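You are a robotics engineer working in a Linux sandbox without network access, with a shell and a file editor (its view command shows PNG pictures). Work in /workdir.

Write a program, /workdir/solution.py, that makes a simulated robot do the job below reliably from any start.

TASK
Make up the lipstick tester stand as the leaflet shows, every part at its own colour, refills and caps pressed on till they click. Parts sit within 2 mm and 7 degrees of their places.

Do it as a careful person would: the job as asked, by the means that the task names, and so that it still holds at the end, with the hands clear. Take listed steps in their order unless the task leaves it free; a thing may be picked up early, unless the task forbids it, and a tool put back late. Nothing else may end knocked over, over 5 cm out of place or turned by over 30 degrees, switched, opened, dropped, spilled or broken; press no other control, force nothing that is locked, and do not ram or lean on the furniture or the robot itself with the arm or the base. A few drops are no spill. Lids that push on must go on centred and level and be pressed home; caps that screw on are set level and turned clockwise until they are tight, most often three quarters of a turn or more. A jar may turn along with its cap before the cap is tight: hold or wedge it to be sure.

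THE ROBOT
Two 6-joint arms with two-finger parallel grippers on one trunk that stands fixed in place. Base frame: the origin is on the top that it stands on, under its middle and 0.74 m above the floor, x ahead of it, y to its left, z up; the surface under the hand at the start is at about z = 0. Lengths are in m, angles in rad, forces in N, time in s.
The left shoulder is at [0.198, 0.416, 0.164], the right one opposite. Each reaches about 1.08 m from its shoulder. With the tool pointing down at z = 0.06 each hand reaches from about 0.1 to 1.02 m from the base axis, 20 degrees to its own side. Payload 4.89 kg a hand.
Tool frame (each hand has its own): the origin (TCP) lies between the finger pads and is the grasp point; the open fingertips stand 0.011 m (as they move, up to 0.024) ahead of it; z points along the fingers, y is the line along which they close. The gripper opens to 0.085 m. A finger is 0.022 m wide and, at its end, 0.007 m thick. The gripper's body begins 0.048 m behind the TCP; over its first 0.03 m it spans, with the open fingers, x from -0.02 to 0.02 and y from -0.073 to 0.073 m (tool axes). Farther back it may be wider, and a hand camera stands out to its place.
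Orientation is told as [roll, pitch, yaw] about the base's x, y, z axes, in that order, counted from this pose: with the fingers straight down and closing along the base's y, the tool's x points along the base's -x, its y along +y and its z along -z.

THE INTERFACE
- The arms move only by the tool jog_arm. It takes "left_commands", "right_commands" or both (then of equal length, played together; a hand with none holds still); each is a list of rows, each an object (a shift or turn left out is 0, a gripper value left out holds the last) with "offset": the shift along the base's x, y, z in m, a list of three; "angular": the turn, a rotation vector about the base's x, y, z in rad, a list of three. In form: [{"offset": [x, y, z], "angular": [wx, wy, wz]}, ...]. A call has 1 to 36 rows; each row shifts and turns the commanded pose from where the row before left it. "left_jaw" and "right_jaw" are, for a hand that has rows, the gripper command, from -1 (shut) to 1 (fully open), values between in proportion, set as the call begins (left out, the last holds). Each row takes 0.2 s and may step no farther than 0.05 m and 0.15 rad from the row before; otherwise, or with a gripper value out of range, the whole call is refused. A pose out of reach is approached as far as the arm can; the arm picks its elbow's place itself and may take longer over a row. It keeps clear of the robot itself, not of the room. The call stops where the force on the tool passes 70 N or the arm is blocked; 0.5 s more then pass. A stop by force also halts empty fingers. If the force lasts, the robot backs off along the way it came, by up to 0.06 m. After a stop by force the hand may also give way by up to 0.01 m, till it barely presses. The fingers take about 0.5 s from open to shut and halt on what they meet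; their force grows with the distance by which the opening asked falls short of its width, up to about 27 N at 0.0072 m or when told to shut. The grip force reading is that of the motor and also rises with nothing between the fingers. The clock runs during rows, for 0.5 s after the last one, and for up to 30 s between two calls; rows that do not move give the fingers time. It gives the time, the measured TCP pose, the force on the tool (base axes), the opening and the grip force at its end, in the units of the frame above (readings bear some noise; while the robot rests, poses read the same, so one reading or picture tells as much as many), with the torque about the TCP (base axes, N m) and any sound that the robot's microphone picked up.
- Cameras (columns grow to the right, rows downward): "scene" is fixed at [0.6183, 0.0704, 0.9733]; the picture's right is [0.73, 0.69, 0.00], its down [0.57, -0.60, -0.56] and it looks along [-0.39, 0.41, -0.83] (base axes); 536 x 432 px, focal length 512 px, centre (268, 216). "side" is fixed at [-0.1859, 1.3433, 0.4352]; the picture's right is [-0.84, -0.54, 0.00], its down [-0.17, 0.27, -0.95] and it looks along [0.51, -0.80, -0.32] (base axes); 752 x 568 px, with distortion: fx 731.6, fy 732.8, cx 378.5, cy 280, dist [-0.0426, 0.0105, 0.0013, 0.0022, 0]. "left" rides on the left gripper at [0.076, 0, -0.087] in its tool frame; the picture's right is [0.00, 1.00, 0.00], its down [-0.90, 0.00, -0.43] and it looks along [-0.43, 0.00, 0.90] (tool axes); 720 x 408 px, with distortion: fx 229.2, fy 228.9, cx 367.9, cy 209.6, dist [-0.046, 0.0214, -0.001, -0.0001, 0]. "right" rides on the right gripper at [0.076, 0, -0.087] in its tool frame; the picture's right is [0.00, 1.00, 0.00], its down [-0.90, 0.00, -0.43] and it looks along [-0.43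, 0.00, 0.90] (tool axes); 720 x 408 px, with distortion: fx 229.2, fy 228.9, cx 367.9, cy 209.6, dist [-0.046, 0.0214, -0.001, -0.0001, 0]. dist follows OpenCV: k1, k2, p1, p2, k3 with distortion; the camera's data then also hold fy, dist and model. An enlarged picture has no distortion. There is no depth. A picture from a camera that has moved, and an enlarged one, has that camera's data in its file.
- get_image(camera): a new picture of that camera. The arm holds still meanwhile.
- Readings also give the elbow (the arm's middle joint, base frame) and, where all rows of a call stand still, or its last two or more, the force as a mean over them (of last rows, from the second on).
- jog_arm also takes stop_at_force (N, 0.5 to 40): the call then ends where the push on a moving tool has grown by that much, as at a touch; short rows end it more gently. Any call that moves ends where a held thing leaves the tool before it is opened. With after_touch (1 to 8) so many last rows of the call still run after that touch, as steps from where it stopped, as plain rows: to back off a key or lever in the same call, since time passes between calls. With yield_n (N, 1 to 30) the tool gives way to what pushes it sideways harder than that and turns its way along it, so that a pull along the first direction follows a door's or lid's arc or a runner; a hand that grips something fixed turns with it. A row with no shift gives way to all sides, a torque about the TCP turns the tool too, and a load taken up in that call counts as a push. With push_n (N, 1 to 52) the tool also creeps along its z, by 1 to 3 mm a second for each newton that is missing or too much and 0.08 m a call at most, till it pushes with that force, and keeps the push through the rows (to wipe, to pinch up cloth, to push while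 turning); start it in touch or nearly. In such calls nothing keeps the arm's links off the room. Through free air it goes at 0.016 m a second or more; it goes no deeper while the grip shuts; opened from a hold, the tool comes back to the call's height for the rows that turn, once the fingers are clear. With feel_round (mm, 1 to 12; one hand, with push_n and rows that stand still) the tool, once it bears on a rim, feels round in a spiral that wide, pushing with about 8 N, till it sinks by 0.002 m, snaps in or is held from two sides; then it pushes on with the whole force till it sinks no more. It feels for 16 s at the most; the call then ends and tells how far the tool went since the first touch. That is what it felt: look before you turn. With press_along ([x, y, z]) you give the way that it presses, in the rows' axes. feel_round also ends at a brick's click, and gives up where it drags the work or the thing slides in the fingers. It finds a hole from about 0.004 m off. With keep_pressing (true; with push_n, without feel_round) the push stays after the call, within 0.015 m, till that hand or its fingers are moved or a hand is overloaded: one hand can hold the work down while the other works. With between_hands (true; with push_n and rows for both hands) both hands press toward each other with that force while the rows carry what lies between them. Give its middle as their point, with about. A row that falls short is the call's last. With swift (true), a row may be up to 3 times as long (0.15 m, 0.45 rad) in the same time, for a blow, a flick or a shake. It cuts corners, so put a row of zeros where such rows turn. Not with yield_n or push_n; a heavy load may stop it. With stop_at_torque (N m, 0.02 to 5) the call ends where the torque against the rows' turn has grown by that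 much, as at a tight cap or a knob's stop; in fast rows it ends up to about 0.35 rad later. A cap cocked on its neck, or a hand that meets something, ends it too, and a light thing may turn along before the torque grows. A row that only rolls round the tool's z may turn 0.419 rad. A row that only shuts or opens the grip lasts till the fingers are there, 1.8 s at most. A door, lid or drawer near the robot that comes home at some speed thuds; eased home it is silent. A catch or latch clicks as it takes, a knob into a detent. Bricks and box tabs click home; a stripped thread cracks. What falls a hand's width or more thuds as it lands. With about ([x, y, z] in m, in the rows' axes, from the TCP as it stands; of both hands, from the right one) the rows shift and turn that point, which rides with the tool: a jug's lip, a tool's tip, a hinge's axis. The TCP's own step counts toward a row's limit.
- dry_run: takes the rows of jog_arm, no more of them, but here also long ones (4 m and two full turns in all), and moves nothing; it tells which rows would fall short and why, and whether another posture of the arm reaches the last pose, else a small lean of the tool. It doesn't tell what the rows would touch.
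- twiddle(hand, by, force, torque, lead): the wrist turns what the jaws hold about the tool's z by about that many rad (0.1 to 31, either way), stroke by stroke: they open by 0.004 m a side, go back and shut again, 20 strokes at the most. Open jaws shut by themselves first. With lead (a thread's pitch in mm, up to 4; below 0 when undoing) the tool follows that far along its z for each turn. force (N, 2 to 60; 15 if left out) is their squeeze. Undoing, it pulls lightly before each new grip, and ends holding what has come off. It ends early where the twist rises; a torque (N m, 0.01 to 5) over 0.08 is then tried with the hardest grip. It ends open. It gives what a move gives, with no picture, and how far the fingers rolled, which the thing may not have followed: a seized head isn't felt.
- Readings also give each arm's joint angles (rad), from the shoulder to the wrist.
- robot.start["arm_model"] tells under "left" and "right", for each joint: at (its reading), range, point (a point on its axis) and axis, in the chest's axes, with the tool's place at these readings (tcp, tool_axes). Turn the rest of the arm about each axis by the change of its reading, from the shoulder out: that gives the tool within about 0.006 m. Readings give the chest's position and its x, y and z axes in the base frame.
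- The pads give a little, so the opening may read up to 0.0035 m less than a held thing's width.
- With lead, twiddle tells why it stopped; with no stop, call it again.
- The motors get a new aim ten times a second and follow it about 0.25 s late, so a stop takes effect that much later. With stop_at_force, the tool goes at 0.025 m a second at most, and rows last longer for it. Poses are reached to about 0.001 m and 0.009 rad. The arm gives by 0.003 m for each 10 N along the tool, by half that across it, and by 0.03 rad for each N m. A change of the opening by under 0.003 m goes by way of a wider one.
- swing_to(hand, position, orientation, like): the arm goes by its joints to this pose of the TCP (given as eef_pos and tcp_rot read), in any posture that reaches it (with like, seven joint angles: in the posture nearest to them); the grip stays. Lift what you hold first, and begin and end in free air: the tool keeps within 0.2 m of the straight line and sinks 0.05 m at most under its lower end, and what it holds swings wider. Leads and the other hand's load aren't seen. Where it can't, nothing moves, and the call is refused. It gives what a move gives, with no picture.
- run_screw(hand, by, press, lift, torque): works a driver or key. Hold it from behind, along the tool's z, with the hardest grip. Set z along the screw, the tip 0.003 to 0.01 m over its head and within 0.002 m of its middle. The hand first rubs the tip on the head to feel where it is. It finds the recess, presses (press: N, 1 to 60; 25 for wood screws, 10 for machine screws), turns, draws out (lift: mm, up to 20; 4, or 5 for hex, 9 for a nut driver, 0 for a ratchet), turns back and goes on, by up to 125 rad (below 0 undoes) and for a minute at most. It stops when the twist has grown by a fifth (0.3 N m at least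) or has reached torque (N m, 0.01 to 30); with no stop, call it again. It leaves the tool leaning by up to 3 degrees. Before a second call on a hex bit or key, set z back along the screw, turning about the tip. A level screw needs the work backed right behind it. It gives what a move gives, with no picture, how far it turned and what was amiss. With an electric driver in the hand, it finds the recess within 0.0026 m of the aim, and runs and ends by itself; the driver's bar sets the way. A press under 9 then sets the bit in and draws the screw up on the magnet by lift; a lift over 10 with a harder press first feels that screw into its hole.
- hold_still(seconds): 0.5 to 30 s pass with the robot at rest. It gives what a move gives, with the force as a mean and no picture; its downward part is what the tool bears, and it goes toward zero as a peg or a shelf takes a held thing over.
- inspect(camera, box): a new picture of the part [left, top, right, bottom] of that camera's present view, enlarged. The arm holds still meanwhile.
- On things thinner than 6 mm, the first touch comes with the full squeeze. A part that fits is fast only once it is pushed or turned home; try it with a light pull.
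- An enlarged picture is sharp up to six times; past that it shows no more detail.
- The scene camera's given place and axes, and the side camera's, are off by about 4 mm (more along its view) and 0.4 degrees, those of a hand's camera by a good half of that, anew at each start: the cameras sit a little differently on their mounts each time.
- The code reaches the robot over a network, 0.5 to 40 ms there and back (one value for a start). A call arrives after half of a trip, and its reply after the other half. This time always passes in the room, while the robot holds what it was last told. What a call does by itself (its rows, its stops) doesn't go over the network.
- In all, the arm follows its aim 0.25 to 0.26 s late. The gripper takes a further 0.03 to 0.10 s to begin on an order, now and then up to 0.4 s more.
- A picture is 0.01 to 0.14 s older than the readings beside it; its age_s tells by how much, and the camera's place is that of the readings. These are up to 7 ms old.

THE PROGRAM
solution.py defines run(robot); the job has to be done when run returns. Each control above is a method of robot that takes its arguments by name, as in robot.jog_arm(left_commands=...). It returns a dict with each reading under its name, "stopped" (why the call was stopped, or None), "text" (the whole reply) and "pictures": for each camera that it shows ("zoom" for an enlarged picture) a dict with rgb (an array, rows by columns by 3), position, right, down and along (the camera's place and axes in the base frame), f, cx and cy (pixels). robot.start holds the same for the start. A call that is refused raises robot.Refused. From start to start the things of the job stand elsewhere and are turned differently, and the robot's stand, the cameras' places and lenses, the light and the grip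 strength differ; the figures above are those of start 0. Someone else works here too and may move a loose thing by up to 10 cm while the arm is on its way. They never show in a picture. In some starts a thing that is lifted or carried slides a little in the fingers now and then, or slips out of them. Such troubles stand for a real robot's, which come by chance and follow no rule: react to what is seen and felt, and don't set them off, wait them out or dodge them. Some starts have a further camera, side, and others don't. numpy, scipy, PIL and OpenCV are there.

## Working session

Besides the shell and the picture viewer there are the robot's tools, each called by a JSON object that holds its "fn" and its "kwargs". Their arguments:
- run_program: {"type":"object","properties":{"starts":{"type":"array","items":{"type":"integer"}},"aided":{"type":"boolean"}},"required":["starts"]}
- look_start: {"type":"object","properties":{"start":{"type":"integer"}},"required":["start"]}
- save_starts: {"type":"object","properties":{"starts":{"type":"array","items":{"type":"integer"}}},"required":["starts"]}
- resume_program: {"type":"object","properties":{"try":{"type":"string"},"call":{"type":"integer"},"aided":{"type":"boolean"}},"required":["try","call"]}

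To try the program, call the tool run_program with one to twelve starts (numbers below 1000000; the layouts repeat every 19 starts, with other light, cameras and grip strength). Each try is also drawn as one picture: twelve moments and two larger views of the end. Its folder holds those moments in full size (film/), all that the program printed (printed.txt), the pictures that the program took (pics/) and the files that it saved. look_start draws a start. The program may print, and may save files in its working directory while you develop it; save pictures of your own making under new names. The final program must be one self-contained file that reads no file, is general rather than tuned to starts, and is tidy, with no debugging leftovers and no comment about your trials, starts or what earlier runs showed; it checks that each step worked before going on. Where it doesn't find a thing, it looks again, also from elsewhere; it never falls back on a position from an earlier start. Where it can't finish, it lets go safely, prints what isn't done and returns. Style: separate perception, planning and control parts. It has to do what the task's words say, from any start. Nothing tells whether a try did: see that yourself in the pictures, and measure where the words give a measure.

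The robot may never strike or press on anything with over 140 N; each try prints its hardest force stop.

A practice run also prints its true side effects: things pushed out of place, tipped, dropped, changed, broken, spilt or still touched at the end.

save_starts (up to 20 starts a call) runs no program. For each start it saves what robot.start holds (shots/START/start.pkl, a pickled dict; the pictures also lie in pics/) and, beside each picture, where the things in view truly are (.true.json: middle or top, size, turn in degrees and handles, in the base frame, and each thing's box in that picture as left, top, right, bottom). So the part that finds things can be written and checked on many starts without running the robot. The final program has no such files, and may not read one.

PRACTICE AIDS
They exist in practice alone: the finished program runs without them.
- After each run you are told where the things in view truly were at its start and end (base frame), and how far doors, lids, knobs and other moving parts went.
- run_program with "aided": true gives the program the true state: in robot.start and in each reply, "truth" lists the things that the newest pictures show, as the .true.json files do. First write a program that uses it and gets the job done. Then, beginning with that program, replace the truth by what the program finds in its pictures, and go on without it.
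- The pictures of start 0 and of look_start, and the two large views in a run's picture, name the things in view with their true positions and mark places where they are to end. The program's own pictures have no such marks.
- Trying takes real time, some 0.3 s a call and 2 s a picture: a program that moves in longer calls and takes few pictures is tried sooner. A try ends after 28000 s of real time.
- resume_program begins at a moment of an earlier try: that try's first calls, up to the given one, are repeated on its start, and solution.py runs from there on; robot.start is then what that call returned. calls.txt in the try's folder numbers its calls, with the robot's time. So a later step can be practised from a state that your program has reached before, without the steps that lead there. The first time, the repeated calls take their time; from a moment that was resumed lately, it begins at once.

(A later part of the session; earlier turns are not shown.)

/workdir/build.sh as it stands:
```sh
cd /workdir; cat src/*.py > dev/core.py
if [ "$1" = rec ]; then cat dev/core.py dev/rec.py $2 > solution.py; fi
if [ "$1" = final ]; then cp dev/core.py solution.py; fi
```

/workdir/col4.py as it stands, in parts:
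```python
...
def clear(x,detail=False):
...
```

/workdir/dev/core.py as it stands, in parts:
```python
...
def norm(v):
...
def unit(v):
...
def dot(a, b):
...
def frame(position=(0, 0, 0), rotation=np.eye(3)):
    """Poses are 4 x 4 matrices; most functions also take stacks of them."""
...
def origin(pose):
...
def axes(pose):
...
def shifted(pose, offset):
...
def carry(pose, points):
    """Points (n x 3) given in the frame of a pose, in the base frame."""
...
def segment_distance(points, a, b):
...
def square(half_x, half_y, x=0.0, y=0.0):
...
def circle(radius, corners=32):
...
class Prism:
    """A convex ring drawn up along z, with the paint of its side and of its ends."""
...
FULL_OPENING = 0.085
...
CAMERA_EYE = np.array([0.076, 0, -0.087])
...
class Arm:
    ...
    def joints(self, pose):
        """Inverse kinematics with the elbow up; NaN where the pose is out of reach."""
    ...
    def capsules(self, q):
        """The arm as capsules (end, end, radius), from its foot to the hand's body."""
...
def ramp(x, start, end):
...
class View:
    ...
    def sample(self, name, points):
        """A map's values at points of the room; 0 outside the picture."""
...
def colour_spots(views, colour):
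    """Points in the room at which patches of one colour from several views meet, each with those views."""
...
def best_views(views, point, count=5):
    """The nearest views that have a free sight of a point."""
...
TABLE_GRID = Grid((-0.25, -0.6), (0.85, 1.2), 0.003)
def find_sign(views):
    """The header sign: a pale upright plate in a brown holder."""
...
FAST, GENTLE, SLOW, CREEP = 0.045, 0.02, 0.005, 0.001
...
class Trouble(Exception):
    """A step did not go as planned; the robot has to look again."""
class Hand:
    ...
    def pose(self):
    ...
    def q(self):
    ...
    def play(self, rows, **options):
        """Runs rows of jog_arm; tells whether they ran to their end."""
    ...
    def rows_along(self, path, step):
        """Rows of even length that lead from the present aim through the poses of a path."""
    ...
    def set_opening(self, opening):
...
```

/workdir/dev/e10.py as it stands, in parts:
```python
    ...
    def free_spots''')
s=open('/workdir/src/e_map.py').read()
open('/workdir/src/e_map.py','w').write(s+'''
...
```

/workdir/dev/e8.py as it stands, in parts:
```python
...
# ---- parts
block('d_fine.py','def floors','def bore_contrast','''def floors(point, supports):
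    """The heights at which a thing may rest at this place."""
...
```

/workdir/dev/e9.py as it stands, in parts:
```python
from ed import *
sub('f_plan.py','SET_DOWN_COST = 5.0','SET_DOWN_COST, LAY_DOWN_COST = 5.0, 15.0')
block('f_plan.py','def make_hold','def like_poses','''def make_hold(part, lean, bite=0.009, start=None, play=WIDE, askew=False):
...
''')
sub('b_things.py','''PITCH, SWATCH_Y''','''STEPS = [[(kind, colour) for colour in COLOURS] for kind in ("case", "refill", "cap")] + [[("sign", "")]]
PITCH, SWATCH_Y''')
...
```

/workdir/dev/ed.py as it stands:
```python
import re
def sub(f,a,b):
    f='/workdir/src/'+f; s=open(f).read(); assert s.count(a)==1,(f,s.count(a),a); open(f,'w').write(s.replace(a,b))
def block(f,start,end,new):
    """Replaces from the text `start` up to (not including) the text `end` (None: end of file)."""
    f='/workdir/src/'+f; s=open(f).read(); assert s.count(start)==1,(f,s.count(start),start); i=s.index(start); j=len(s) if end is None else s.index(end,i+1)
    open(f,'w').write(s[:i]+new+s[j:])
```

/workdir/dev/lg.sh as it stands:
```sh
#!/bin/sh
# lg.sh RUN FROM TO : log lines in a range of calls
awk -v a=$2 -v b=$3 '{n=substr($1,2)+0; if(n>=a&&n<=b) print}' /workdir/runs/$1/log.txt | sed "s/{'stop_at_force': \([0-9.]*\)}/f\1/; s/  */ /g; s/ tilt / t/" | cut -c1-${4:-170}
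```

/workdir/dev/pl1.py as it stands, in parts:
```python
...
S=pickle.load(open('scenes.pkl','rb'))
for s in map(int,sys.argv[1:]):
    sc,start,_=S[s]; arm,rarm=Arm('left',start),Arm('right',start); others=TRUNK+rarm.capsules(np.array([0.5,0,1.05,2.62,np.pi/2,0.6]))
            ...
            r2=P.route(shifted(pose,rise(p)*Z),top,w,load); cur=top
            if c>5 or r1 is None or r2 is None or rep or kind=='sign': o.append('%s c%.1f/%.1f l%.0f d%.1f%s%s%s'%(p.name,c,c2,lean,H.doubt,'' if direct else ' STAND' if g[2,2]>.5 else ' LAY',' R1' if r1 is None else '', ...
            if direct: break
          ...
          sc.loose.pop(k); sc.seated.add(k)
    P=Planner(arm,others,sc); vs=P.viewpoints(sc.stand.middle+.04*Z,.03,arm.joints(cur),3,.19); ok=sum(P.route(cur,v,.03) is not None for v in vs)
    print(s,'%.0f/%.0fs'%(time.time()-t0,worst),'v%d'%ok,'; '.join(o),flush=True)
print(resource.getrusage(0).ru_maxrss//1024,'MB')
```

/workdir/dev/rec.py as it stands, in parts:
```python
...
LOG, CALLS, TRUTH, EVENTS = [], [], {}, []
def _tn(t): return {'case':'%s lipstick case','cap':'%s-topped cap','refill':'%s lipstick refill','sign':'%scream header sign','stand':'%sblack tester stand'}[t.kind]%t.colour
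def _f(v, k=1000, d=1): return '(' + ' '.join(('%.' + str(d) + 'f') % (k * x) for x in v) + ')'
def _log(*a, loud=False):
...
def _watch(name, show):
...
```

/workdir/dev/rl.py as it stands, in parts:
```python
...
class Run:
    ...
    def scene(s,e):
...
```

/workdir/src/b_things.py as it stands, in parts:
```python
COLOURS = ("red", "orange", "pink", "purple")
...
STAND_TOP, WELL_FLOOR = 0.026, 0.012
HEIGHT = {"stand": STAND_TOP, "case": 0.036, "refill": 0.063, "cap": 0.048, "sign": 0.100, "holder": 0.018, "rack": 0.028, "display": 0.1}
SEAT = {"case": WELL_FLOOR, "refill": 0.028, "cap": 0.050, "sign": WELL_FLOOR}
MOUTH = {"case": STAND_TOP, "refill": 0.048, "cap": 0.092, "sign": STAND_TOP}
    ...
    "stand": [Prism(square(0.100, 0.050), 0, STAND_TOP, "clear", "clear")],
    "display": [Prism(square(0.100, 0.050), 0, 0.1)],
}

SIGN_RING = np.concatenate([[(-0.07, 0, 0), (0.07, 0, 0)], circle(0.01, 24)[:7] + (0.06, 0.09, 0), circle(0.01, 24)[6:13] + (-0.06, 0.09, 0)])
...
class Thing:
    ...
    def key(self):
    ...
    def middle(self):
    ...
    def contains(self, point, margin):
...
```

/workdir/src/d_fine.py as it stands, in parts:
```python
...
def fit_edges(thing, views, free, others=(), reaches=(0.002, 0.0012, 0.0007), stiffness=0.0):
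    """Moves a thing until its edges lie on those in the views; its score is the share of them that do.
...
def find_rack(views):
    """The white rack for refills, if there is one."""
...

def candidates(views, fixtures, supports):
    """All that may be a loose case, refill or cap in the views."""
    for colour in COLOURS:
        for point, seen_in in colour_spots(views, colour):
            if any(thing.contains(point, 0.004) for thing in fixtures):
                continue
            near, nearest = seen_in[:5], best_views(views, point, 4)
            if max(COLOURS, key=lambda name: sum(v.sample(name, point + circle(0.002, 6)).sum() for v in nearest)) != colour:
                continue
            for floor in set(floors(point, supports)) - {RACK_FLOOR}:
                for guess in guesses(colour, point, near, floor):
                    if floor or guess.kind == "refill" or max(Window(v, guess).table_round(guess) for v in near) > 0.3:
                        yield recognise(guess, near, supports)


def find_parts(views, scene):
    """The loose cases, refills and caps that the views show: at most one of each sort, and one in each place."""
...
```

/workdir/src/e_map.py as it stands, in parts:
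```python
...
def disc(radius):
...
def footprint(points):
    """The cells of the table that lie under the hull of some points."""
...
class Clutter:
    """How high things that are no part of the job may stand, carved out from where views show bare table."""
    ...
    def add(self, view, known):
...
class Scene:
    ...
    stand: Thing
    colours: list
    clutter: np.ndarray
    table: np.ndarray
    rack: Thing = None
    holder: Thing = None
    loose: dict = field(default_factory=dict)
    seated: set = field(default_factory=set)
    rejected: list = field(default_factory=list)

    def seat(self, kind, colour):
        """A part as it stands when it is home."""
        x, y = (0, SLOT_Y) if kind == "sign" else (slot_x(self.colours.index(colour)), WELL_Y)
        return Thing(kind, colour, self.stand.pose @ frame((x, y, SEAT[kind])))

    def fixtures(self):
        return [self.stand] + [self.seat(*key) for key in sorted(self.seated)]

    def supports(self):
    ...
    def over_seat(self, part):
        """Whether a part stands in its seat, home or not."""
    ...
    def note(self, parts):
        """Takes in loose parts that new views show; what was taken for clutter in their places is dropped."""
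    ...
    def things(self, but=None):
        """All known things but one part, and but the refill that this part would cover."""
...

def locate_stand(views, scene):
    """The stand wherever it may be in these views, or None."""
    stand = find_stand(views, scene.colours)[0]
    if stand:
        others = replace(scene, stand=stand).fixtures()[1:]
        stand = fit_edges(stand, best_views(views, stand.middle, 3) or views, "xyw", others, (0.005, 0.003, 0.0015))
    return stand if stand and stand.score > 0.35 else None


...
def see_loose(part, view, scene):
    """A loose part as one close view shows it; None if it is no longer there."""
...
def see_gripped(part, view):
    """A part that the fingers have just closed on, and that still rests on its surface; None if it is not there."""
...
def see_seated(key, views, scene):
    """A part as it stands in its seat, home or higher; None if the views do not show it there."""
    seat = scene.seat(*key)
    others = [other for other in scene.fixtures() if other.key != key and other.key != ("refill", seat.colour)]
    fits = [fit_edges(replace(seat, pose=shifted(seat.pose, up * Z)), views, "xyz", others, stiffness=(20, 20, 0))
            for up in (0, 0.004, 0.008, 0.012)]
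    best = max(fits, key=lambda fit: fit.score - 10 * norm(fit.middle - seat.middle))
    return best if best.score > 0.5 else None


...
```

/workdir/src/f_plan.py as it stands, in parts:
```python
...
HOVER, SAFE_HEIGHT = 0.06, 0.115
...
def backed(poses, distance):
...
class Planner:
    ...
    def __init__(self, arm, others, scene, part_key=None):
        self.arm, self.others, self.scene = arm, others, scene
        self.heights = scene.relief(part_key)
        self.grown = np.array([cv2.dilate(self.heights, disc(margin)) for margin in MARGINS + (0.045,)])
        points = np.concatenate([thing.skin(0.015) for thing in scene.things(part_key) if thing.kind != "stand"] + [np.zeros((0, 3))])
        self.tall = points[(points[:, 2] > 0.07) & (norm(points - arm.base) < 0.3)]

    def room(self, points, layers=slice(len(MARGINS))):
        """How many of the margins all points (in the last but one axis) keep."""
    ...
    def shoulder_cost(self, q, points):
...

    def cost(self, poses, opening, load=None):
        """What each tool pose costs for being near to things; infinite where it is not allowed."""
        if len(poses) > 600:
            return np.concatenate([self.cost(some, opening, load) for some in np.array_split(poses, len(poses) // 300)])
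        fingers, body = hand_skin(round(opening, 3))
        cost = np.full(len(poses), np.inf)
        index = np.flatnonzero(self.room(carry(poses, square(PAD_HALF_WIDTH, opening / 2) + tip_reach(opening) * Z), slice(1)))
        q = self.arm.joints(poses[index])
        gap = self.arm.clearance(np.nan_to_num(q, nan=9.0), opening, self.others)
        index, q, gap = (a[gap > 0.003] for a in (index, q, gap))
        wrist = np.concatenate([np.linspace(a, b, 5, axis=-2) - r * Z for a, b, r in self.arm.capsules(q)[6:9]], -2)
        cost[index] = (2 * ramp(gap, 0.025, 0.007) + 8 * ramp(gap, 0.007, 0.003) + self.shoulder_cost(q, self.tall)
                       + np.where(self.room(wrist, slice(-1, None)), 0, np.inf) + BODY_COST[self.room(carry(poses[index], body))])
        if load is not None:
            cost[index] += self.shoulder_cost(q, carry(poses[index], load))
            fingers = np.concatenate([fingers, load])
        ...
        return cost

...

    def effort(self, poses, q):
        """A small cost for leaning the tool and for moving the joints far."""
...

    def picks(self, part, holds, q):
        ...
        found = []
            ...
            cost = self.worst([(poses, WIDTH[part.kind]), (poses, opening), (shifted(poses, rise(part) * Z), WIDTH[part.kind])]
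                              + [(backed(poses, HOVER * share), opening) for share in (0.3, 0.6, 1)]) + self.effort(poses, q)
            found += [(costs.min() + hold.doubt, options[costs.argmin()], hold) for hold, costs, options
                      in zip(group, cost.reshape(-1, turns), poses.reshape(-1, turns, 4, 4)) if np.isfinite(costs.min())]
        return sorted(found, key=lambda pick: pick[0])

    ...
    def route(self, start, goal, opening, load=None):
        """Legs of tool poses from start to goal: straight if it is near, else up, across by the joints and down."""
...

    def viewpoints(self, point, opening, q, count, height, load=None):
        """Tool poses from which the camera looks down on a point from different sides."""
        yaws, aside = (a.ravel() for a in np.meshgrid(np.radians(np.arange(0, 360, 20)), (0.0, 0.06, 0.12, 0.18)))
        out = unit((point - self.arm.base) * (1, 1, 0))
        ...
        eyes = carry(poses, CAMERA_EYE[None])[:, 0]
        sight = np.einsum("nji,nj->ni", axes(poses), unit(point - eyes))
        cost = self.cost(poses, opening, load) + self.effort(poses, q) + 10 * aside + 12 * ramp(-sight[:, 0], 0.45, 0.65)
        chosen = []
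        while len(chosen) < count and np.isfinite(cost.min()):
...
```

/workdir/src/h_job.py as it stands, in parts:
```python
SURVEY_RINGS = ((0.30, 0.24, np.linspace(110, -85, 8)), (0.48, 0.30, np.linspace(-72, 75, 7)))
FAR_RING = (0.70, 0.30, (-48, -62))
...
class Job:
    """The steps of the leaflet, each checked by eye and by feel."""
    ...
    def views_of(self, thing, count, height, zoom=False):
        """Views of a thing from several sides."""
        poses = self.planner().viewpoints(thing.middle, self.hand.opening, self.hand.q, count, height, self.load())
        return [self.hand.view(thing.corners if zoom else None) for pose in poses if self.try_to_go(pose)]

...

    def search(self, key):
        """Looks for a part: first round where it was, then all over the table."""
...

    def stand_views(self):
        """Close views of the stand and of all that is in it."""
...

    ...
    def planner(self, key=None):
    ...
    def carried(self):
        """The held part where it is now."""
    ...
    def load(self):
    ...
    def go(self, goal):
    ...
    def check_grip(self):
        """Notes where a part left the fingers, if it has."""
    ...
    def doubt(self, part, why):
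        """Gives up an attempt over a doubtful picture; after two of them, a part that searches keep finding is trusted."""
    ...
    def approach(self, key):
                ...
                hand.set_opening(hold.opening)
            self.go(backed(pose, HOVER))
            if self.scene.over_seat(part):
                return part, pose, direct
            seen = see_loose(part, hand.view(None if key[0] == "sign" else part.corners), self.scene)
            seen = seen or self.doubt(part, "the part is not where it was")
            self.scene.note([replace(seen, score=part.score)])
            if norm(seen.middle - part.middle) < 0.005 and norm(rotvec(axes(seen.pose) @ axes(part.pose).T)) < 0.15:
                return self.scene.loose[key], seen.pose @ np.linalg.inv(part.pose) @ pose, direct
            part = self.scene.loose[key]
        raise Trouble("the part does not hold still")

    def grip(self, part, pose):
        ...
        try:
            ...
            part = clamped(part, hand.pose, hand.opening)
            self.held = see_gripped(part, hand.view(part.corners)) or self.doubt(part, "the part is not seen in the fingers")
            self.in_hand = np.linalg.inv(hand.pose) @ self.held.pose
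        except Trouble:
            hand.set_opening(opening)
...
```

```bash
cd /workdir/runs && for d in 01[0-3]_*; do [ -f $d/log.txt ] && echo "$d grips $(grep -c see_gripped $d/log.txt) drops: $(grep -E 'left the tool' $d/log.txt | awk '{print $1}' | tr '\n' ' ')"; done; grep -h -B3 'left the tool' 01[123]_*/log.txt | grep -E 'left the tool|see_gripped' | cut -c1-130
```

```text
011_start11 grips 0 drops: 
011_start2 grips 0 drops: 
011_start9 grips 0 drops: 
012_start10 grips 0 drops: 
012_start11 grips 0 drops: 
012_start3 grips 0 drops: #370 
012_start4 grips 0 drops: 
012_start6 grips 0 drops: 
012_start7 grips 0 drops: 
012_start8 grips 0 drops: 
013_start0 grips 13 drops: 
013_start1 grips 16 drops: #279 
013_start12 grips 16 drops: 
013_start6 grips 14 drops: 
013_start7 grips 19 drops: #47 #147 #199 #352 #503 
#370 696s   jog {} (263.7 686.5 228.7) F (0.8 0.2 0.7) w0.0 thud STOP 26 the held thing left the tool 
#277 461s   see_gripped purple cap s0.90 d(0.4 0.7 0.1) a(0.0 0.0 0.0) err (0.7 0.8 -0.9) tilt 0/0
#279 465s   jog {} (364.8 186.5 174.9) F (0.2 0.9 1.0) w0.3  STOP 9 the held thing left the tool 
#45 63s   see_gripped red case s0.80 d(0.3 -0.1 -0.2) a(0.0 0.0 0.0) err (0.6 -0.3 -0.2) tilt 0/0
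#47 70s   jog {} (217.7 619.4 172.3) F (0.1 0.7 0.1) w0.1 thud STOP 22 the held thing left the tool 
#147 251s   jog {'stop_at_force': 4} (312.7 618.4 75.5) F (0.4 0.8 0.7) w0.0  STOP 17 the held thing left the tool 
#197 335s   see_gripped red refill s0.78 d(0.0 -0.2 0.0) a(0.0 0.0 0.0) err (0.3 -0.0 0.5) tilt 0/0
#199 340s   jog {} (254.9 390.5 184.2) F (0.2 0.1 0.3) w0.1 thud STOP 16 the held thing left the tool 
#350 592s   see_gripped red cap s0.96 d(0.5 -0.0 0.1) a(0.0 0.0 0.0) err (-0.1 0.4 0.1) tilt 0/0
#352 596s   jog {} (477.3 916.5 171.8) F (-0.2 0.0 0.2) w0.0  STOP 8 the held thing left the tool 
#501 859s   see_gripped purple cap s0.96 d(0.1 -0.1 0.1) a(0.0 0.0 0.0) err (0.5 -0.7 0.1) tilt 1/1
#503 864s   jog {} (362.6 624.6 172.6) F (-0.1 -0.2 -0.7) w0.2 thud STOP 14 the held thing left the tool 
```

```bash
cd /workdir/dev && sh lg.sh 013_start12 116 152 150; sh lg.sh 013_start12 220 226 150; for a in "0 50 56" "1 47 53" "1 93 99" "6 94 100"; do set -- $a; sh lg.sh 013_start$1 $2 $3 140; echo; done
```

```text
#117 180s see_stand stand s0.98 d(0.2 -0.2 0.0) a(0.0 0.0 -0.0) err (0.0 -0.6 0.0) t0/0
#117 180s see_seated 1 red case s0.93 d(0.2 -0.4 0.3) a(0.0 0.0 0.0) err (0.3 -0.7 0.3) t0/0
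#117 180s bring_home [('refill', 'purple')]
#117 180s transfer c13.6 lean 60 doubt 2.0 direct False
#120 189s see_loose None
#120 189s TROUBLE the part is not where it was
#120 189s bring_home [('refill', 'purple')]
#120 189s search [('refill', 'purple')]
#128 211s locate_stand None
#128 211s find_parts pink refill 0.83 err (-0.0 -0.6 0.5) t0/0; orange refill 0.80 err (0.5 -0.1 0.5) tilt 0/0; purple refill 0.66 err (1.4 -0.1 0.7) 
#128 211s transfer c11.7 lean 75 doubt 1.3 direct True
#131 224s see_loose purple refill s0.93 d(-0.5 -0.3 0.3) a(-0.0 -0.4 -0.1) err (1.0 -0.4 1.1) t68/68
#133 228s jog f4 (335.2 342.7 51.0) F (-0.9 0.5 0.2) w33.6 
#134 229s jog f4 (336.1 343.7 42.6) F (0.1 0.0 -0.4) w33.6 
#136 230s see_held None
#136 230s see_gripped None
#136 230s TROUBLE the part is not seen in the fingers
#138 236s bring_home [('refill', 'purple')]
#138 236s search [('refill', 'purple')]
#146 257s locate_stand None
#146 257s find_parts pink refill 0.84 err (0.0 -0.5 0.5) t0/0; orange refill 0.80 err (0.5 -0.2 0.5) tilt 0/0; purple refill 0.65 err (1.0 0.5 1.7) ti
#146 257s transfer c9.5 lean 68 doubt 1.2 direct True
#149 271s see_loose None
#149 271s TROUBLE the part is not where it was
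#149 271s bring_home [('refill', 'pink')]
#149 271s transfer c0.8 lean -10 doubt 0.0 direct True
#151 275s see_loose pink refill s0.80 d(-0.2 0.3 0.0) a(0.0 0.0 0.0) err (-0.2 -0.2 0.5) t0/0
#221 405s jog f4 (337.4 343.7 51.7) F (1.1 1.1 0.6) w34.3 
#222 407s jog f4 (337.3 342.9 44.2) F (0.2 -0.5 1.6) w34.3 
#224 408s see_held None
#224 408s see_gripped None
#224 408s TROUBLE the part is not seen in the fingers
#226 414s bring_home [('refill', 'purple')]
#226 414s search [('refill', 'purple')]
#51 77s jog f4 (264.8 520.0 77.1) F (0.0 -0.2 -0.1) w22.3 
#52 77s see_held purple case s0.94 d(-0.3 0.2 -0.0) a(0.2 -0.0 -0.0) err (-0.9 -0.6 0.4) t0/1
#52 77s see_stand stand s0.98 d(0.1 -0.2 0.0) a(0.0 0.0 0.0) err (0.0 0.2 0.0) t0/0
#53 79s press_home 
#54 81s jog f5 (266.0 520.3 67.5) F (0.1 0.6 1.4) w22.3 STOP 8 touch 
#54 81s feel_round 
#55 84s jog {'push_n': 8, 'feel_round': 5, 'press_along': [0, 0, -1]} (266.3 520.0 55.8) F (-0.4 0.6 1.4) w22.3 STOP 3 it sank and bears aga
#56 85s jog f5 (266.3 520.0 55.8) F (-0.8 0.6 1.0) w22.3 STOP 3 touch 
#56 85s release 

#48 81s jog f4 (108.0 242.2 77.1) F (-0.6 0.2 0.9) w22.0 
#49 81s see_held purple case s0.86 d(0.0 -0.0 -0.2) a(-0.1 0.1 0.0) err (0.1 -0.4 -0.2) t0/1
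#49 81s see_stand stand s0.91 d(0.5 -0.1 0.0) a(0.0 0.0 -0.0) err (-0.3 -0.2 0.0) t0/0
#50 82s press_home 
#51 85s jog f5 (109.6 240.7 67.2) F (-0.2 -1.1 0.6) w22.0 STOP 8 touch 
#51 85s feel_round 
#52 90s jog {'push_n': 8, 'feel_round': 5, 'press_along': [0, 0, -1]} (106.9 240.7 56.0) F (-0.4 -0.3 0.3) w22.0 STOP 3 it sank and bears ag
#53 92s jog f5 (106.9 240.7 56.0) F (-0.5 -0.3 0.6) w22.0 STOP 2 touch 
#53 92s release 

#94 155s jog f4 (216.6 195.1 80.3) F (0.0 0.6 -0.1) w22.0 
#95 155s see_held orange case s0.94 d(-0.0 -0.1 -0.0) a(-0.0 -0.0 -0.0) err (-0.4 0.8 0.1) t0/0
#95 155s see_stand stand s0.97 d(0.1 0.2 0.0) a(0.0 0.0 0.0) err (-0.1 0.8 0.0) t0/0
#96 156s press_home 
#97 158s jog f5 (217.7 194.3 69.8) F (0.6 -0.3 1.6) w22.0 STOP 8 touch 
#97 158s feel_round 
#98 165s jog {'push_n': 8, 'feel_round': 5, 'press_along': [0, 0, -1]} (216.3 196.2 55.4) F (-1.2 -0.4 1.6) w22.0 STOP 3 it sank and bears a
#99 166s jog f5 (216.2 196.2 55.4) F (-0.7 0.3 0.5) w22.0 STOP 3 touch 
#99 166s release 

#95 142s jog f4 (207.7 620.3 78.6) F (-0.4 -0.5 -0.9) w22.2 
#96 142s see_held orange case s0.93 d(0.0 -0.0 0.0) a(0.1 -0.0 -0.0) err (-0.6 0.2 0.2) t0/0
#96 142s see_stand stand s0.97 d(-0.0 -0.2 0.0) a(0.0 0.0 0.0) err (0.1 -0.2 0.0) t0/0
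#97 143s press_home 
#98 145s jog f5 (206.7 620.3 67.9) F (0.5 0.1 0.3) w22.2 STOP 7 touch 
#98 145s feel_round 
#99 151s jog {'push_n': 8, 'feel_round': 5, 'press_along': [0, 0, -1]} (208.4 621.1 56.4) F (-0.2 -0.8 2.3) w22.2 STOP 3 it sank and bears a
#100 152s jog f5 (208.4 621.1 56.4) F (0.6 -0.5 1.0) w22.2 STOP 3 touch 
#100 152s release 
```

```bash
cd /workdir/dev && python3 - <<'E'
from ed import *
sub('f_plan.py','''        self.tall = points[(points[:, 2] > 0.07) & (norm(points - arm.base) < 0.3)]
''','''        self.tall = points[(points[:, 2] > 0.07) & (norm(points - arm.base) < 0.3)]
        self.bounds = TABLE_GRID.low + TABLE_GRID.cell * np.percentile(np.argwhere(scene.table)[:, ::-1], (0.1, 99.9), 0)
''')
sub('f_plan.py','''    def cost(self, poses, opening, load=None):''','''    def elbow_cost(self, q):
        """The camera does not see what stands on the floor behind the arm, so the elbow should stay near the table."""
        ends = np.stack(self.arm.capsules(q)[5][:2], -2)[..., :2]
        return 14 * ramp(abs(ends - np.clip(ends, *self.bounds)).sum(-1).max(-1), 0.2, 0.28) ** 2

    def cost(self, poses, opening, load=None):''')
sub('f_plan.py','''self.shoulder_cost(q, self.tall)
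                       + np''','''self.shoulder_cost(q, self.tall) + self.elbow_cost(q)
                       + np''')
E
cd .. && sh build.sh && cd dev && python3 - <<'E'
s=open('pl1.py').read()
s=s.replace("            if c>5 or","            G=min(G,pole(arm,np.concatenate((r1 or [])+(r2 or [])+[(g@hold)[None],pose[None]])))\n            if c>5 or").replace("worst=0\n","worst=0; G=1\n")
s=s.replace("for s in map","def pole(arm,P):\n    q=arm.joints(P); q=q[np.isfinite(q).all(1)]\n    return min(segment_distance(np.linspace(u,v,12),np.array([-.225,.665,-.5]),np.array([-.225,.665,1.])).min()-r for u,v,r in arm.capsules(q)[4:7])\nfor s in map")
s=s.replace("'v%d'%ok,","'v%d'%ok,'pole %.3f %.3f'%(G,pole(arm,np.array(vs))) if s in(1,5) else '',")
open('pl1.py','w').write(s)
E
export OMP_NUM_THREADS=1; (python3 pl1.py 1 5 4 > o1.txt &  python3 pl1.py 6 7 12 > o2.txt; wait); cat o1.txt o2.txt; python3 sh.py 2 013_start12:120,136,149,224
```

```text
1 6/1s v3 pole 0.064 0.052 orange case c15.3/1.6 l50 d3.6; sign c1.6/1.3 l-10 d0.0
5 5/0s v3 pole 0.099 0.162 sign c0.9/0.4 l-10 d0.0
4 6/0s v3  pink case c5.1/2.2 l50 d0.7; sign c1.0/0.4 l-10 d0.0
149 MB
6 8/2s v3  orange refill c17.0/1.5 l68 d3.6 STAND; orange refill c0.7/0.5 l0 d0.0; sign c1.5/0.8 l-10 d0.0
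7 5/1s v3  orange case c10.8/0.6 l-15 d3.0 STAND; orange case c1.4/1.1 l-10 d0.0; sign c1.0/0.4 l-10 d0.0
12 9/3s v3  purple refill c11.4/1.7 l68 d1.8 STAND; purple refill c0.8/0.4 l10 d0.0; sign c1.0/0.7 l-10 d0.0
152 MB
```

View /workdir/v/a.png

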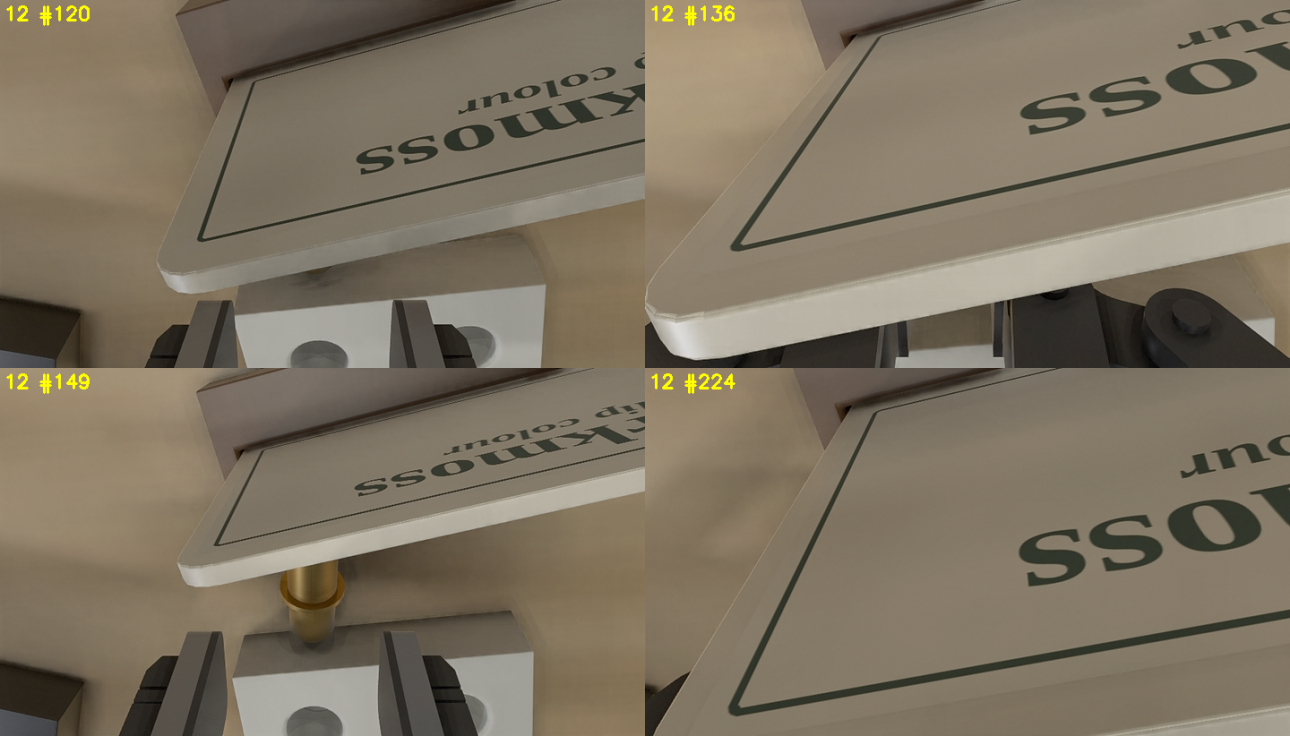

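```bash
cd /workdir/dev && python3 - <<'E'
from ed import *
sub('b_things.py','"rack": 0.028, "display": 0.1}','"rack": 0.028,\n          "display": 0.1, "spot": 0.04}')
sub('b_things.py','''    "display": [Prism(square(0.100, 0.050), 0, 0.1)],
''','''    "display": [Prism(square(0.100, 0.050), 0, 0.1)],
    "spot": [Prism(circle(0.06, 8), 0, 0.04)],
''')
# spots of a colour
sub('d_fine.py','''def candidates(views, fixtures, supports):
    """All that may be a loose case, refill or cap in the views."""
    for colour in COLOURS:
        for point, seen_in in colour_spots(views, colour):
            if any(thing.contains(point, 0.004) for thing in fixtures):
                continue
            near, nearest = seen_in[:5], best_views(views, point, 4)
            if max(COLOURS, key=lambda name: sum(v.sample(name, point + circle(0.002, 6)).sum() for v in nearest)) != colour:
                continue
            for floor''','''def spare_spots(views, colour, known):
    """The spots of one colour that belong to none of the known things, each with the nearest views of it."""
    for point, seen_in in colour_spots(views, colour):
        if not any(thing.contains(point, 0.004) for thing in known):
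            nearest = best_views(views, point, 4)
            if max(COLOURS, key=lambda name: sum(v.sample(name, point + circle(0.002, 6)).sum() for v in nearest)) == colour:
                yield point, seen_in[:5]


def candidates(views, fixtures, supports):
    """All that may be a loose case, refill or cap in the views."""
    for colour in COLOURS:
        for point, near in spare_spots(views, colour, fixtures):
            for floor''')
sub('e_map.py','''def locate_stand(views, scene):''','''def leads(key, views, scene):
    """Places worth a close look for a missing part: spare spots of its colour, and new things on the bare table."""
    known, clutter = scene.things(key), Clutter([])
    for view in views:
        clutter.add(view, known)
    bare = cv2.erode(np.uint8(scene.table & (scene.clutter == 0)), disc(0.006)) > 0
    covered = bare & (clutter.sight[0] > 1.5) & (clutter.bare[0] < 0.25 * clutter.sight[0])
    _, _, stats, middles = cv2.connectedComponentsWithStats(cv2.morphologyEx(np.uint8(covered), cv2.MORPH_OPEN, disc(0.003)))
    found = [(TABLE_GRID.point(*middle[::-1]), min(area / 40, 1)) for middle, area in zip(middles[1:], stats[1:, 4])]
    for point, near in spare_spots(views, key[1], known) if key[1] else ():
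        old = scene.clutter[footprint(point + circle(0.012, 8))].any()
        found.append((point * (1, 1, 0), 0.1 if old else 0.5 + 0.15 * len(near)))
    last, spots = scene.loose.get(key), []
    for point, _ in sorted(found, key=lambda lead: (norm(lead[0] - last.middle) if last else 0) - lead[1]):
        if all(norm(point - origin(spot.pose)) > 0.03 for spot in spots + scene.searched):
            spots.append(Thing("spot", "", frame(point)))
    return spots


def locate_stand(views, scene):''')
sub('e_map.py','''    rejected: list = field(default_factory=list)
''','''    rejected: list = field(default_factory=list)
    searched: list = field(default_factory=list)
''')
sub('e_map.py','''    fits = [fit_edges(replace(seat, pose=shifted(seat.pose, up * Z)), views, "xyz", others, stiffness=(20, 20, 0))
            for up in (0, 0.004, 0.008, 0.012)]
    best = max(fits, key=lambda fit: fit.score - 10 * norm(fit.middle - seat.middle))
    return best if best.score > 0.5 else None''','''    for some in [views] + [[view] for view in views if len(views) > 1]:
        fits = [fit_edges(replace(seat, pose=shifted(seat.pose, up * Z)), some, "xyz", others, stiffness=(20, 20, 0))
                for up in (0, 0.004, 0.008, 0.012)]
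        best = max(fits, key=lambda fit: fit.score - 10 * norm(fit.middle - seat.middle))
        if best.score > (0.5 if some is views else 0.58):
            return best
    return None''')
sub('f_plan.py','''    def effort(self, poses, q):''','''    def sight(self, poses, thing):
        """For each tool pose, the share of a thing's upper half that the camera sees past the other things."""
        points = np.linspace(thing.middle, thing.ends[1], 3)
        lines = np.linspace(points, carry(poses, CAMERA_EYE[None]), 90, axis=-2)
        return self.room(lines[..., 5:, :], slice(1)).mean(-1)

    def effort(self, poses, q):''')
sub('f_plan.py','''for share in (0.3, 0.6, 1)]) + self.effort(poses, q)
''','''for share in (0.3, 0.6, 1)]) + self.effort(poses, q)
            good = np.isfinite(cost)
            cost[good] += 1.5 * (1 - self.sight(poses[good], part))
''')
sub('f_plan.py','''    def viewpoints(self, point, opening, q, count, height, load=None):
        """Tool poses from which the camera looks down on a point from different sides."""
''','''    def viewpoints(self, thing, opening, q, count, height, load=None):
        """Tool poses from which the camera looks down on a thing from different sides."""
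        point = thing.middle
''')
sub('f_plan.py','''        sight = np.einsum("nji,nj->ni", axes(poses), unit(point - eyes))
        cost = self.cost(poses, opening, load) + self.effort(poses, q) + 10 * aside + 12 * ramp(-sight[:, 0], 0.45, 0.65)
''','''        toward_fingers = -dot(poses[:, :3, 0], unit(point - eyes))
        cost = (self.cost(poses, opening, load) + self.effort(poses, q) + 10 * aside
                + 12 * ramp(toward_fingers, 0.45, 0.65) + 5 * (1 - self.sight(poses, thing)))
''')
sub('h_job.py','self.planner().viewpoints(thing.middle,','self.planner(thing.key).viewpoints(thing,')
block('h_job.py','    def search(self, key):','    def stand_views(self):','''    def finds(self, key, views, enough):
        """Notes the loose parts that some views show; tells whether this one is among them."""
        if len(views) < 2:
            return False
        found = [find_sign(views)] if key[0] == "sign" else find_parts(views, self.scene)
        found = [part for part in found if part and part.score > (enough if part.key == key else 0.5)]
        self.scene.note(found)
        return any(part.key == key for part in found)

    def search(self, key):
        """Looks for a part round where it was, then all over the table, and closely at all that may be it."""
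        scene, last = self.scene, self.scene.loose.get(key)
        for everywhere in (False, True) if last else (True,):
            views = sum(map(self.ring_views, (*SURVEY_RINGS, FAR_RING)), []) if everywhere else self.views_of(last, 4, 0.2)
            if len(views) < 2:
                continue
            scene.stand = locate_stand(views, scene) or scene.stand
            if key[0] == "refill":
                scene.rack = find_rack(views) or scene.rack
            if self.finds(key, views, 0.55):
                return
            if everywhere or norm(last.middle - scene.seat(*key).middle) < 0.1:
                seated = see_seated(key, self.stand_views(), scene)
                if seated:
                    return scene.note([seated])
            for spot in leads(key, views, scene)[:3]:
                if self.finds(key, self.views_of(spot, 3, 0.125, zoom=True), 0.3):
                    return scene.searched.clear()
                scene.searched.append(spot)
            if everywhere and self.finds(key, views, 0.25):
                return
        del scene.searched[:-6]
        raise Trouble("a part is not to be seen")

''')
sub('h_job.py','''            self.go(backed(pose, HOVER))
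            if self.scene.over_seat(part):
                return part, pose, direct
            seen = see_loose(part, hand.view(None if key[0] == "sign" else part.corners), self.scene)
''','''            if self.scene.over_seat(part):
                self.go(backed(pose, HOVER))
                return part, pose, direct
            in_sight = planner.sight(backed(pose, HOVER)[None], part)[0] > 0.6
            self.go(([] if in_sight else planner.viewpoints(part, hand.opening, hand.q, 1, 0.125)) or [backed(pose, HOVER)])[0])
            seen = see_loose(part, hand.view(None if key[0] == "sign" else part.corners), self.scene)
'''.replace('self.go(([] if in_sight else planner.viewpoints(part, hand.opening, hand.q, 1, 0.125)) or [backed(pose, HOVER)])[0])','lookouts = [] if in_sight else planner.viewpoints(part, hand.opening, hand.q, 1, 0.125)\n            self.go(lookouts[0] if lookouts else backed(pose, HOVER))'))
sub('h_job.py','''                return self.scene.loose[key], seen.pose @ np.linalg.inv(part.pose) @ pose, direct
''','''                if lookouts:
                    self.go(backed(pose, HOVER))
                return self.scene.loose[key], seen.pose @ np.linalg.inv(part.pose) @ pose, direct
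''')
sub('h_job.py','''            self.held = see_gripped(part, hand.view(part.corners)) or self.doubt(part, "the part is not seen in the fingers")
            self.in_hand = np.linalg.inv(hand.pose) @ self.held.pose
''','''            if self.planner(part.key).sight(hand.pose[None], part)[0] > 0.6:
                part = see_gripped(part, hand.view(part.corners)) or self.doubt(part, "the part is not seen in the fingers")
            self.held, self.in_hand = part, np.linalg.inv(hand.pose) @ part.pose
''')
E
sed -i 's/P.viewpoints(sc.stand.middle+.04\*Z,/P.viewpoints(replace(sc.stand,kind="display"),/' pl1.py
cat >> rec.py <<'E'
_watch('leads', lambda r, k, v, s: ' '.join(_f(origin(x.pose)[:2], 1, 3) for x in r[:6]) + ' | true ' + str([(TRUTH[n]['centre'], TRUTH[n]['tilt']) for n in TRUTH if n == _tn(Thing(*k, None))]))
E
cat > chaos.py <<'E'

# ---- practice only: drops on purpose
_P, _KINDS = 0.55, ('case', 'refill', 'cap')
_rng = np.random.default_rng(); _drops = Counter()
_go = Job.try_to_go
def _chaos_go(self, goal):
    if self.held and self.held.kind in _KINDS and _drops[self.held.key] < 2 and self.__dict__.get('_last') is not self.held:
        self._last = self.held
        legs = self.planner().route(self.hand.aim, goal, self.hand.opening, self.load())
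        if legs and _rng.random() < _P:
            _drops[self.held.key] += 1; rows = []
            for k, leg in enumerate(legs): rows += self.hand.rows_along(leg, FAST if k == 1 else GENTLE) + [{}]
            n = int(_rng.integers(3, len(rows) + 1)); self.hand.play(rows[:n])
            self.hand.play((rows[n:] + [{}, {}])[:2], left_jaw=float(2 * (self.hand.opening + 0.012) / FULL_OPENING - 1)); self.hand.set_opening(0); self.hand.aim = self.hand.pose
            _log('DROP', self.held.name, n, len(rows), _f(self.carried.middle, 1, 3)); self.check_grip()
    return _go(self, goal)
Job.try_to_go = _chaos_go
E
cd .. && sh build.sh rec dev/chaos.py && cd dev && export OMP_NUM_THREADS=1; (python3 pl1.py 1 0 8 > o1.txt &  python3 pl1.py 6 13 12 > o2.txt; wait); cat o1.txt o2.txt; cat h3.py
```

```text
1 6/0s v3 pole 0.064 0.052 orange case c15.3/1.6 l50 d3.6; sign c1.6/1.3 l-10 d0.0
0 4/0s v3  orange refill c6.1/3.4 l68 d1.2; sign c1.0/0.4 l-10 d0.0
8 6/2s v3  orange refill c15.1/2.9 l68 d2.2 STAND; orange refill c1.0/0.8 l0 d0.0; sign c0.9/0.4 l-10 d0.0
149 MB
6 7/2s v3  orange refill c17.0/1.5 l68 d3.6 STAND; orange refill c0.7/0.5 l0 d0.0; sign c1.5/0.8 l-10 d0.0
13 5/0s v3  purple case c7.9/1.3 l50 d2.5; sign c1.1/0.4 l-10 d0.0
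12 8/3s v3  purple refill c12.9/1.7 l68 d1.8 STAND; purple refill c0.8/0.4 l10 d0.0; sign c1.0/0.7 l-10 d0.0
153 MB
# see_seated on recorded pictures: the part just seated, and parts that are not there
from rl import *
from core import *
import glob
res={}
for f in sorted(glob.glob('/workdir/runs/01[12]_*/rec.pkl')):
    name=f.split('/')[-2]; R=Run(name)
    for e in R.ev('see_seated'):
        key,_,sc=e[2]; v=R.view(e); seat=sc.seat(*key); T=e[5][tname(seat)]; home=norm(T['centre']-seat.middle)<.004
        sc.seated.discard(key); r=see_seated(key,[v],sc)
        res.setdefault((key[0],home),[]).append((r.score if r else 0,1e3*abs(r.middle-seat.middle).max() if r else 99))
        if home and not is_home(r,sc): print(name,e[1],key,res[key[0],home][-1])
        sc.seated.add(key); nxt={'case':'refill','refill':'cap'}.get(key[0])
        for k in [(nxt,key[1])]*bool(nxt)+[(key[0],c_) for c_ in COLOURS if (key[0],c_) not in sc.seated and key[0]!='sign'][:1]+[('sign','')]*(key[0]=='cap'):
            r=see_seated(k,[v],sc); res.setdefault((k[0],False),[]).append((r.score if r else 0,1e3*abs(r.middle-sc.seat(*k).middle).max() if r else 99))
for k,a in sorted(res.items()):
    a=np.array(a); print(k,len(a),'score',np.percentile(a[:,0],[0,10,50,90,100]).round(2),'off',np.percentile(a[:,1],[0,10,50,90,100]).round(1))
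```

{"fn": "run_program", "kwargs": {"starts": [21,22,28], "aided": true}}

```text
start 21: the program ran to its end; ended at 841 s after 470 calls; force stops 0; side effects: none; picture: runs/015_start21/film.png
truly, at the start (base frame, m): black tester stand middle [0.2, 0.66, 0.013], turned 49.0 degrees; red lipstick case middle [0.343, 0.789, 0.018], turned -35.0 degrees; orange lipstick case middle [0.336, 0.611, 0.018], turned -157.0 degrees; pink lipstick case middle [0.34, 0.896, 0.018], turned 80.0 degrees; purple lipstick case middle [0.252, 0.799, 0.018], turned -28.0 degrees; cream header sign middle [0.406, 0.318, 0.055], turned -88.0 degrees; red lipstick refill middle [0.159, 0.222, 0.031], turned 78.0 degrees; red-topped cap middle [0.403, 0.76, 0.024], turned 116.0 degrees; orange lipstick refill middle [0.259, 0.352, 0.031], turned 114.0 degrees; orange-topped cap middle [0.367, 0.718, 0.024], turned 100.0 degrees; pink lipstick refill middle [0.262, 0.186, 0.031], turned 94.0 degrees; pink-topped cap middle [0.47, 0.636, 0.024], turned 172.0 degrees; purple lipstick refill middle [0.326, 0.383, 0.031], turned 151.0 degrees; purple-topped cap middle [0.417, 0.685, 0.024], turned 170.0 degrees; spray pump middle [0.355, 0.08, 0.057], turned -90.0 degrees; pump holder middle [0.355, 0.08, 0.041], turned -90.0 degrees
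truly, at the end (base frame, m): black tester stand middle [0.2, 0.66, 0.013], turned 49.0 degrees; red lipstick case middle [0.164, 0.6, 0.03], turned -41.0 degrees; orange lipstick case middle [0.194, 0.635, 0.03], turned -131.0 degrees; pink lipstick case middle [0.225, 0.669, 0.03], turned 48.0 degrees; purple lipstick case middle [0.254, 0.703, 0.03], turned -41.0 degrees; cream header sign middle [0.406, 0.318, 0.055], turned -88.0 degrees; red lipstick refill middle [0.164, 0.6, 0.059], turned 157.0 degrees; red-topped cap middle [0.403, 0.76, 0.024], turned 116.0 degrees; orange lipstick refill middle [0.412, 0.528, 0.009], turned -71.0 degrees; orange-topped cap middle [0.367, 0.718, 0.024], turned 100.0 degrees; pink lipstick refill middle [0.225, 0.669, 0.059], turned 112.0 degrees; pink-topped cap middle [0.47, 0.636, 0.024], turned 172.0 degrees; purple lipstick refill middle [0.254, 0.703, 0.059], turned -147.0 degrees; purple-topped cap middle [0.417, 0.685, 0.024], turned 170.0 degrees; leaflet middle [0.633, 0.541, 0.133], turned -89.0 degrees; slotted sign holder middle [0.406, 0.318, 0.009], turned -88.0 degrees
#49 69s TROUBLE the part is not in the fingers
#128 237s TROUBLE the part is not in the fingers
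#146 275s TROUBLE the part is not in the fingers
#162 300s feel_round 
#204 364s feel_round 
#235 424s feel_round 
#273 485s TROUBLE the part is not in the fingers
#281 505s TROUBLE there is no way to take the part
Not done: orange refill, red cap, orange cap, pink cap, purple cap, sign
#470 841s end cpu 95 rss 233

start 22: the program ran to its end; ended at 1884 s after 874 calls; force stops 0; side effects: none; picture: runs/015_start22/film.png
truly, at the start (base frame, m): black tester stand middle [0.197, 0.692, 0.013], turned -77.0 degrees; red lipstick case middle [0.403, 0.529, 0.018], turned -145.0 degrees; orange lipstick case middle [0.465, 0.729, 0.018], turned -101.0 degrees; pink lipstick case middle [0.322, 0.538, 0.018], turned -146.0 degrees; purple lipstick case middle [0.377, 0.636, 0.018], turned -70.0 degrees; cream header sign middle [0.424, 0.254, 0.055], turned -53.0 degrees; red-topped cap middle [0.307, 0.867, 0.024], turned -73.0 degrees; orange lipstick refill middle [0.173, 0.467, 0.031], turned -73.0 degrees; orange-topped cap middle [0.454, 0.791, 0.024], turned 106.0 degrees; pink lipstick refill middle [0.28, 0.241, 0.031], turned -112.0 degrees; pink-topped cap middle [0.362, 0.756, 0.024], turned -82.0 degrees; purple lipstick refill middle [0.21, 0.407, 0.031], turned 152.0 degrees; purple-topped cap middle [0.383, 0.797, 0.024], turned -70.0 degrees; spray pump middle [0.355, 0.13, 0.057], turned -90.0 degrees; pump holder middle [0.355, 0.13, 0.041], turned -90.0 degrees; leaflet middle [0.639, 0.025, 0.133], turned -90.0 degrees
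truly, at the end (base frame, m): black tester stand middle [0.196, 0.69, 0.013], turned -77.0 degrees; red lipstick case middle [0.169, 0.755, 0.03], turned 14.0 degrees; orange lipstick case middle [0.179, 0.709, 0.03], turned -167.0 degrees; pink lipstick case middle [0.19, 0.666, 0.03], turned 103.0 degrees; purple lipstick case middle [0.201, 0.621, 0.03], turned 13.0 degrees; cream header sign middle [0.424, 0.254, 0.055], turned -53.0 degrees; red lipstick refill middle [0.169, 0.755, 0.059], turned 34.0 degrees; red-topped cap middle [0.307, 0.867, 0.024], turned -73.0 degrees; orange lipstick refill middle [0.037, 0.744, 0.031], turned 50.0 degrees; orange-topped cap middle [0.454, 0.791, 0.024], turned 106.0 degrees; pink lipstick refill middle [0.19, 0.666, 0.059], turned -39.0 degrees; pink-topped cap middle [0.362, 0.756, 0.024], turned -83.0 degrees; purple lipstick refill middle [0.173, 0.359, 0.01], turned 146.0 degrees; purple-topped cap middle [0.383, 0.797, 0.024], turned -70.0 degrees
#53 78s feel_round 
#71 108s TROUBLE the part is not in the fingers
#91 141s TROUBLE the part is not in the fingers
#170 321s TROUBLE the part is not where it was
#182 344s TROUBLE the part is not in the fingers
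#203 384s TROUBLE the part is not in the fingers
#279 532s feel_round 
#403 798s feel_round 
#540 1065s feel_round 
#555 1103s feel_round 
#674 1372s feel_round 
#684 1400s feel_round 
#724 1494s feel_round 
#734 1522s feel_round 
#774 1611s feel_round 
#784 1639s feel_round 
#848 1808s feel_round 
#858 1836s feel_round 
Not done: orange refill, purple refill, red cap, orange cap, pink cap, purple cap, sign
#874 1884s end cpu 146 rss 249

start 28: the program ran to its end; ended at 982 s after 475 calls; force stops 0; side effects: none; picture: runs/015_start28/film.png
truly, at the start (base frame, m): black tester stand middle [0.278, 0.521, 0.013], turned -178.0 degrees; red lipstick case middle [0.111, 0.655, 0.018], turned -138.0 degrees; orange lipstick case middle [0.443, 0.672, 0.018], turned 91.0 degrees; pink lipstick case middle [0.234, 0.724, 0.018], turned 41.0 degrees; purple lipstick case middle [0.368, 0.824, 0.018], turned -16.0 degrees; cream header sign middle [0.367, 0.316, 0.055], turned -90.0 degrees; red lipstick refill middle [0.151, 0.26, 0.031], turned -61.0 degrees; red-topped cap middle [0.288, 0.868, 0.024], turned -108.0 degrees; orange lipstick refill middle [0.243, 0.409, 0.031], turned 128.0 degrees; orange-topped cap middle [0.404, 0.87, 0.024], turned -138.0 degrees; pink lipstick refill middle [0.278, 0.253, 0.039], turned -103.0 degrees; pink-topped cap middle [0.338, 0.632, 0.024], turned 176.0 degrees; purple lipstick refill middle [0.294, 0.396, 0.031], turned -165.0 degrees; purple-topped cap middle [0.285, 0.7, 0.024], turned -151.0 degrees; spray pump middle [0.355, 0.13, 0.057], turned -90.0 degrees; pump holder middle [0.355, 0.13, 0.041], turned -90.0 degrees
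truly, at the end (base frame, m): black tester stand middle [0.278, 0.521, 0.013], turned -178.0 degrees; red lipstick case middle [0.346, 0.536, 0.03], turned -179.0 degrees; orange lipstick case middle [0.3, 0.534, 0.03], turned -178.0 degrees; pink lipstick case middle [0.461, 0.771, 0.011], turned 130.0 degrees; purple lipstick case middle [0.209, 0.532, 0.03], turned 1.0 degrees; cream header sign middle [0.367, 0.316, 0.055], turned -90.0 degrees; red lipstick refill middle [0.151, 0.26, 0.031], turned -61.0 degrees; red-topped cap middle [0.288, 0.868, 0.024], turned -108.0 degrees; orange lipstick refill middle [0.243, 0.409, 0.031], turned 128.0 degrees; orange-topped cap middle [0.404, 0.87, 0.024], turned -138.0 degrees; pink lipstick refill middle [0.278, 0.253, 0.039], turned -103.0 degrees; pink-topped cap middle [0.212, 0.676, 0.011], turned 150.0 degrees; purple lipstick refill middle [0.294, 0.396, 0.031], turned -165.0 degrees; purple-topped cap middle [0.285, 0.7, 0.024], turned -151.0 degrees; leaflet middle [0.593, 0.583, 0.133], turned -91.0 degrees
#49 68s TROUBLE the part is not in the fingers
#128 240s TROUBLE the part is not in the fingers
#249 502s feel_round 
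#267 533s TROUBLE the part is not in the fingers
#352 721s TROUBLE the part is not in the fingers
#366 762s TROUBLE there is no way to take the part
Not done: pink case, red refill, orange refill, pink refill, purple refill, red cap, orange cap, pink cap, purple cap, sign
#475 982s end cpu 100 rss 250
```

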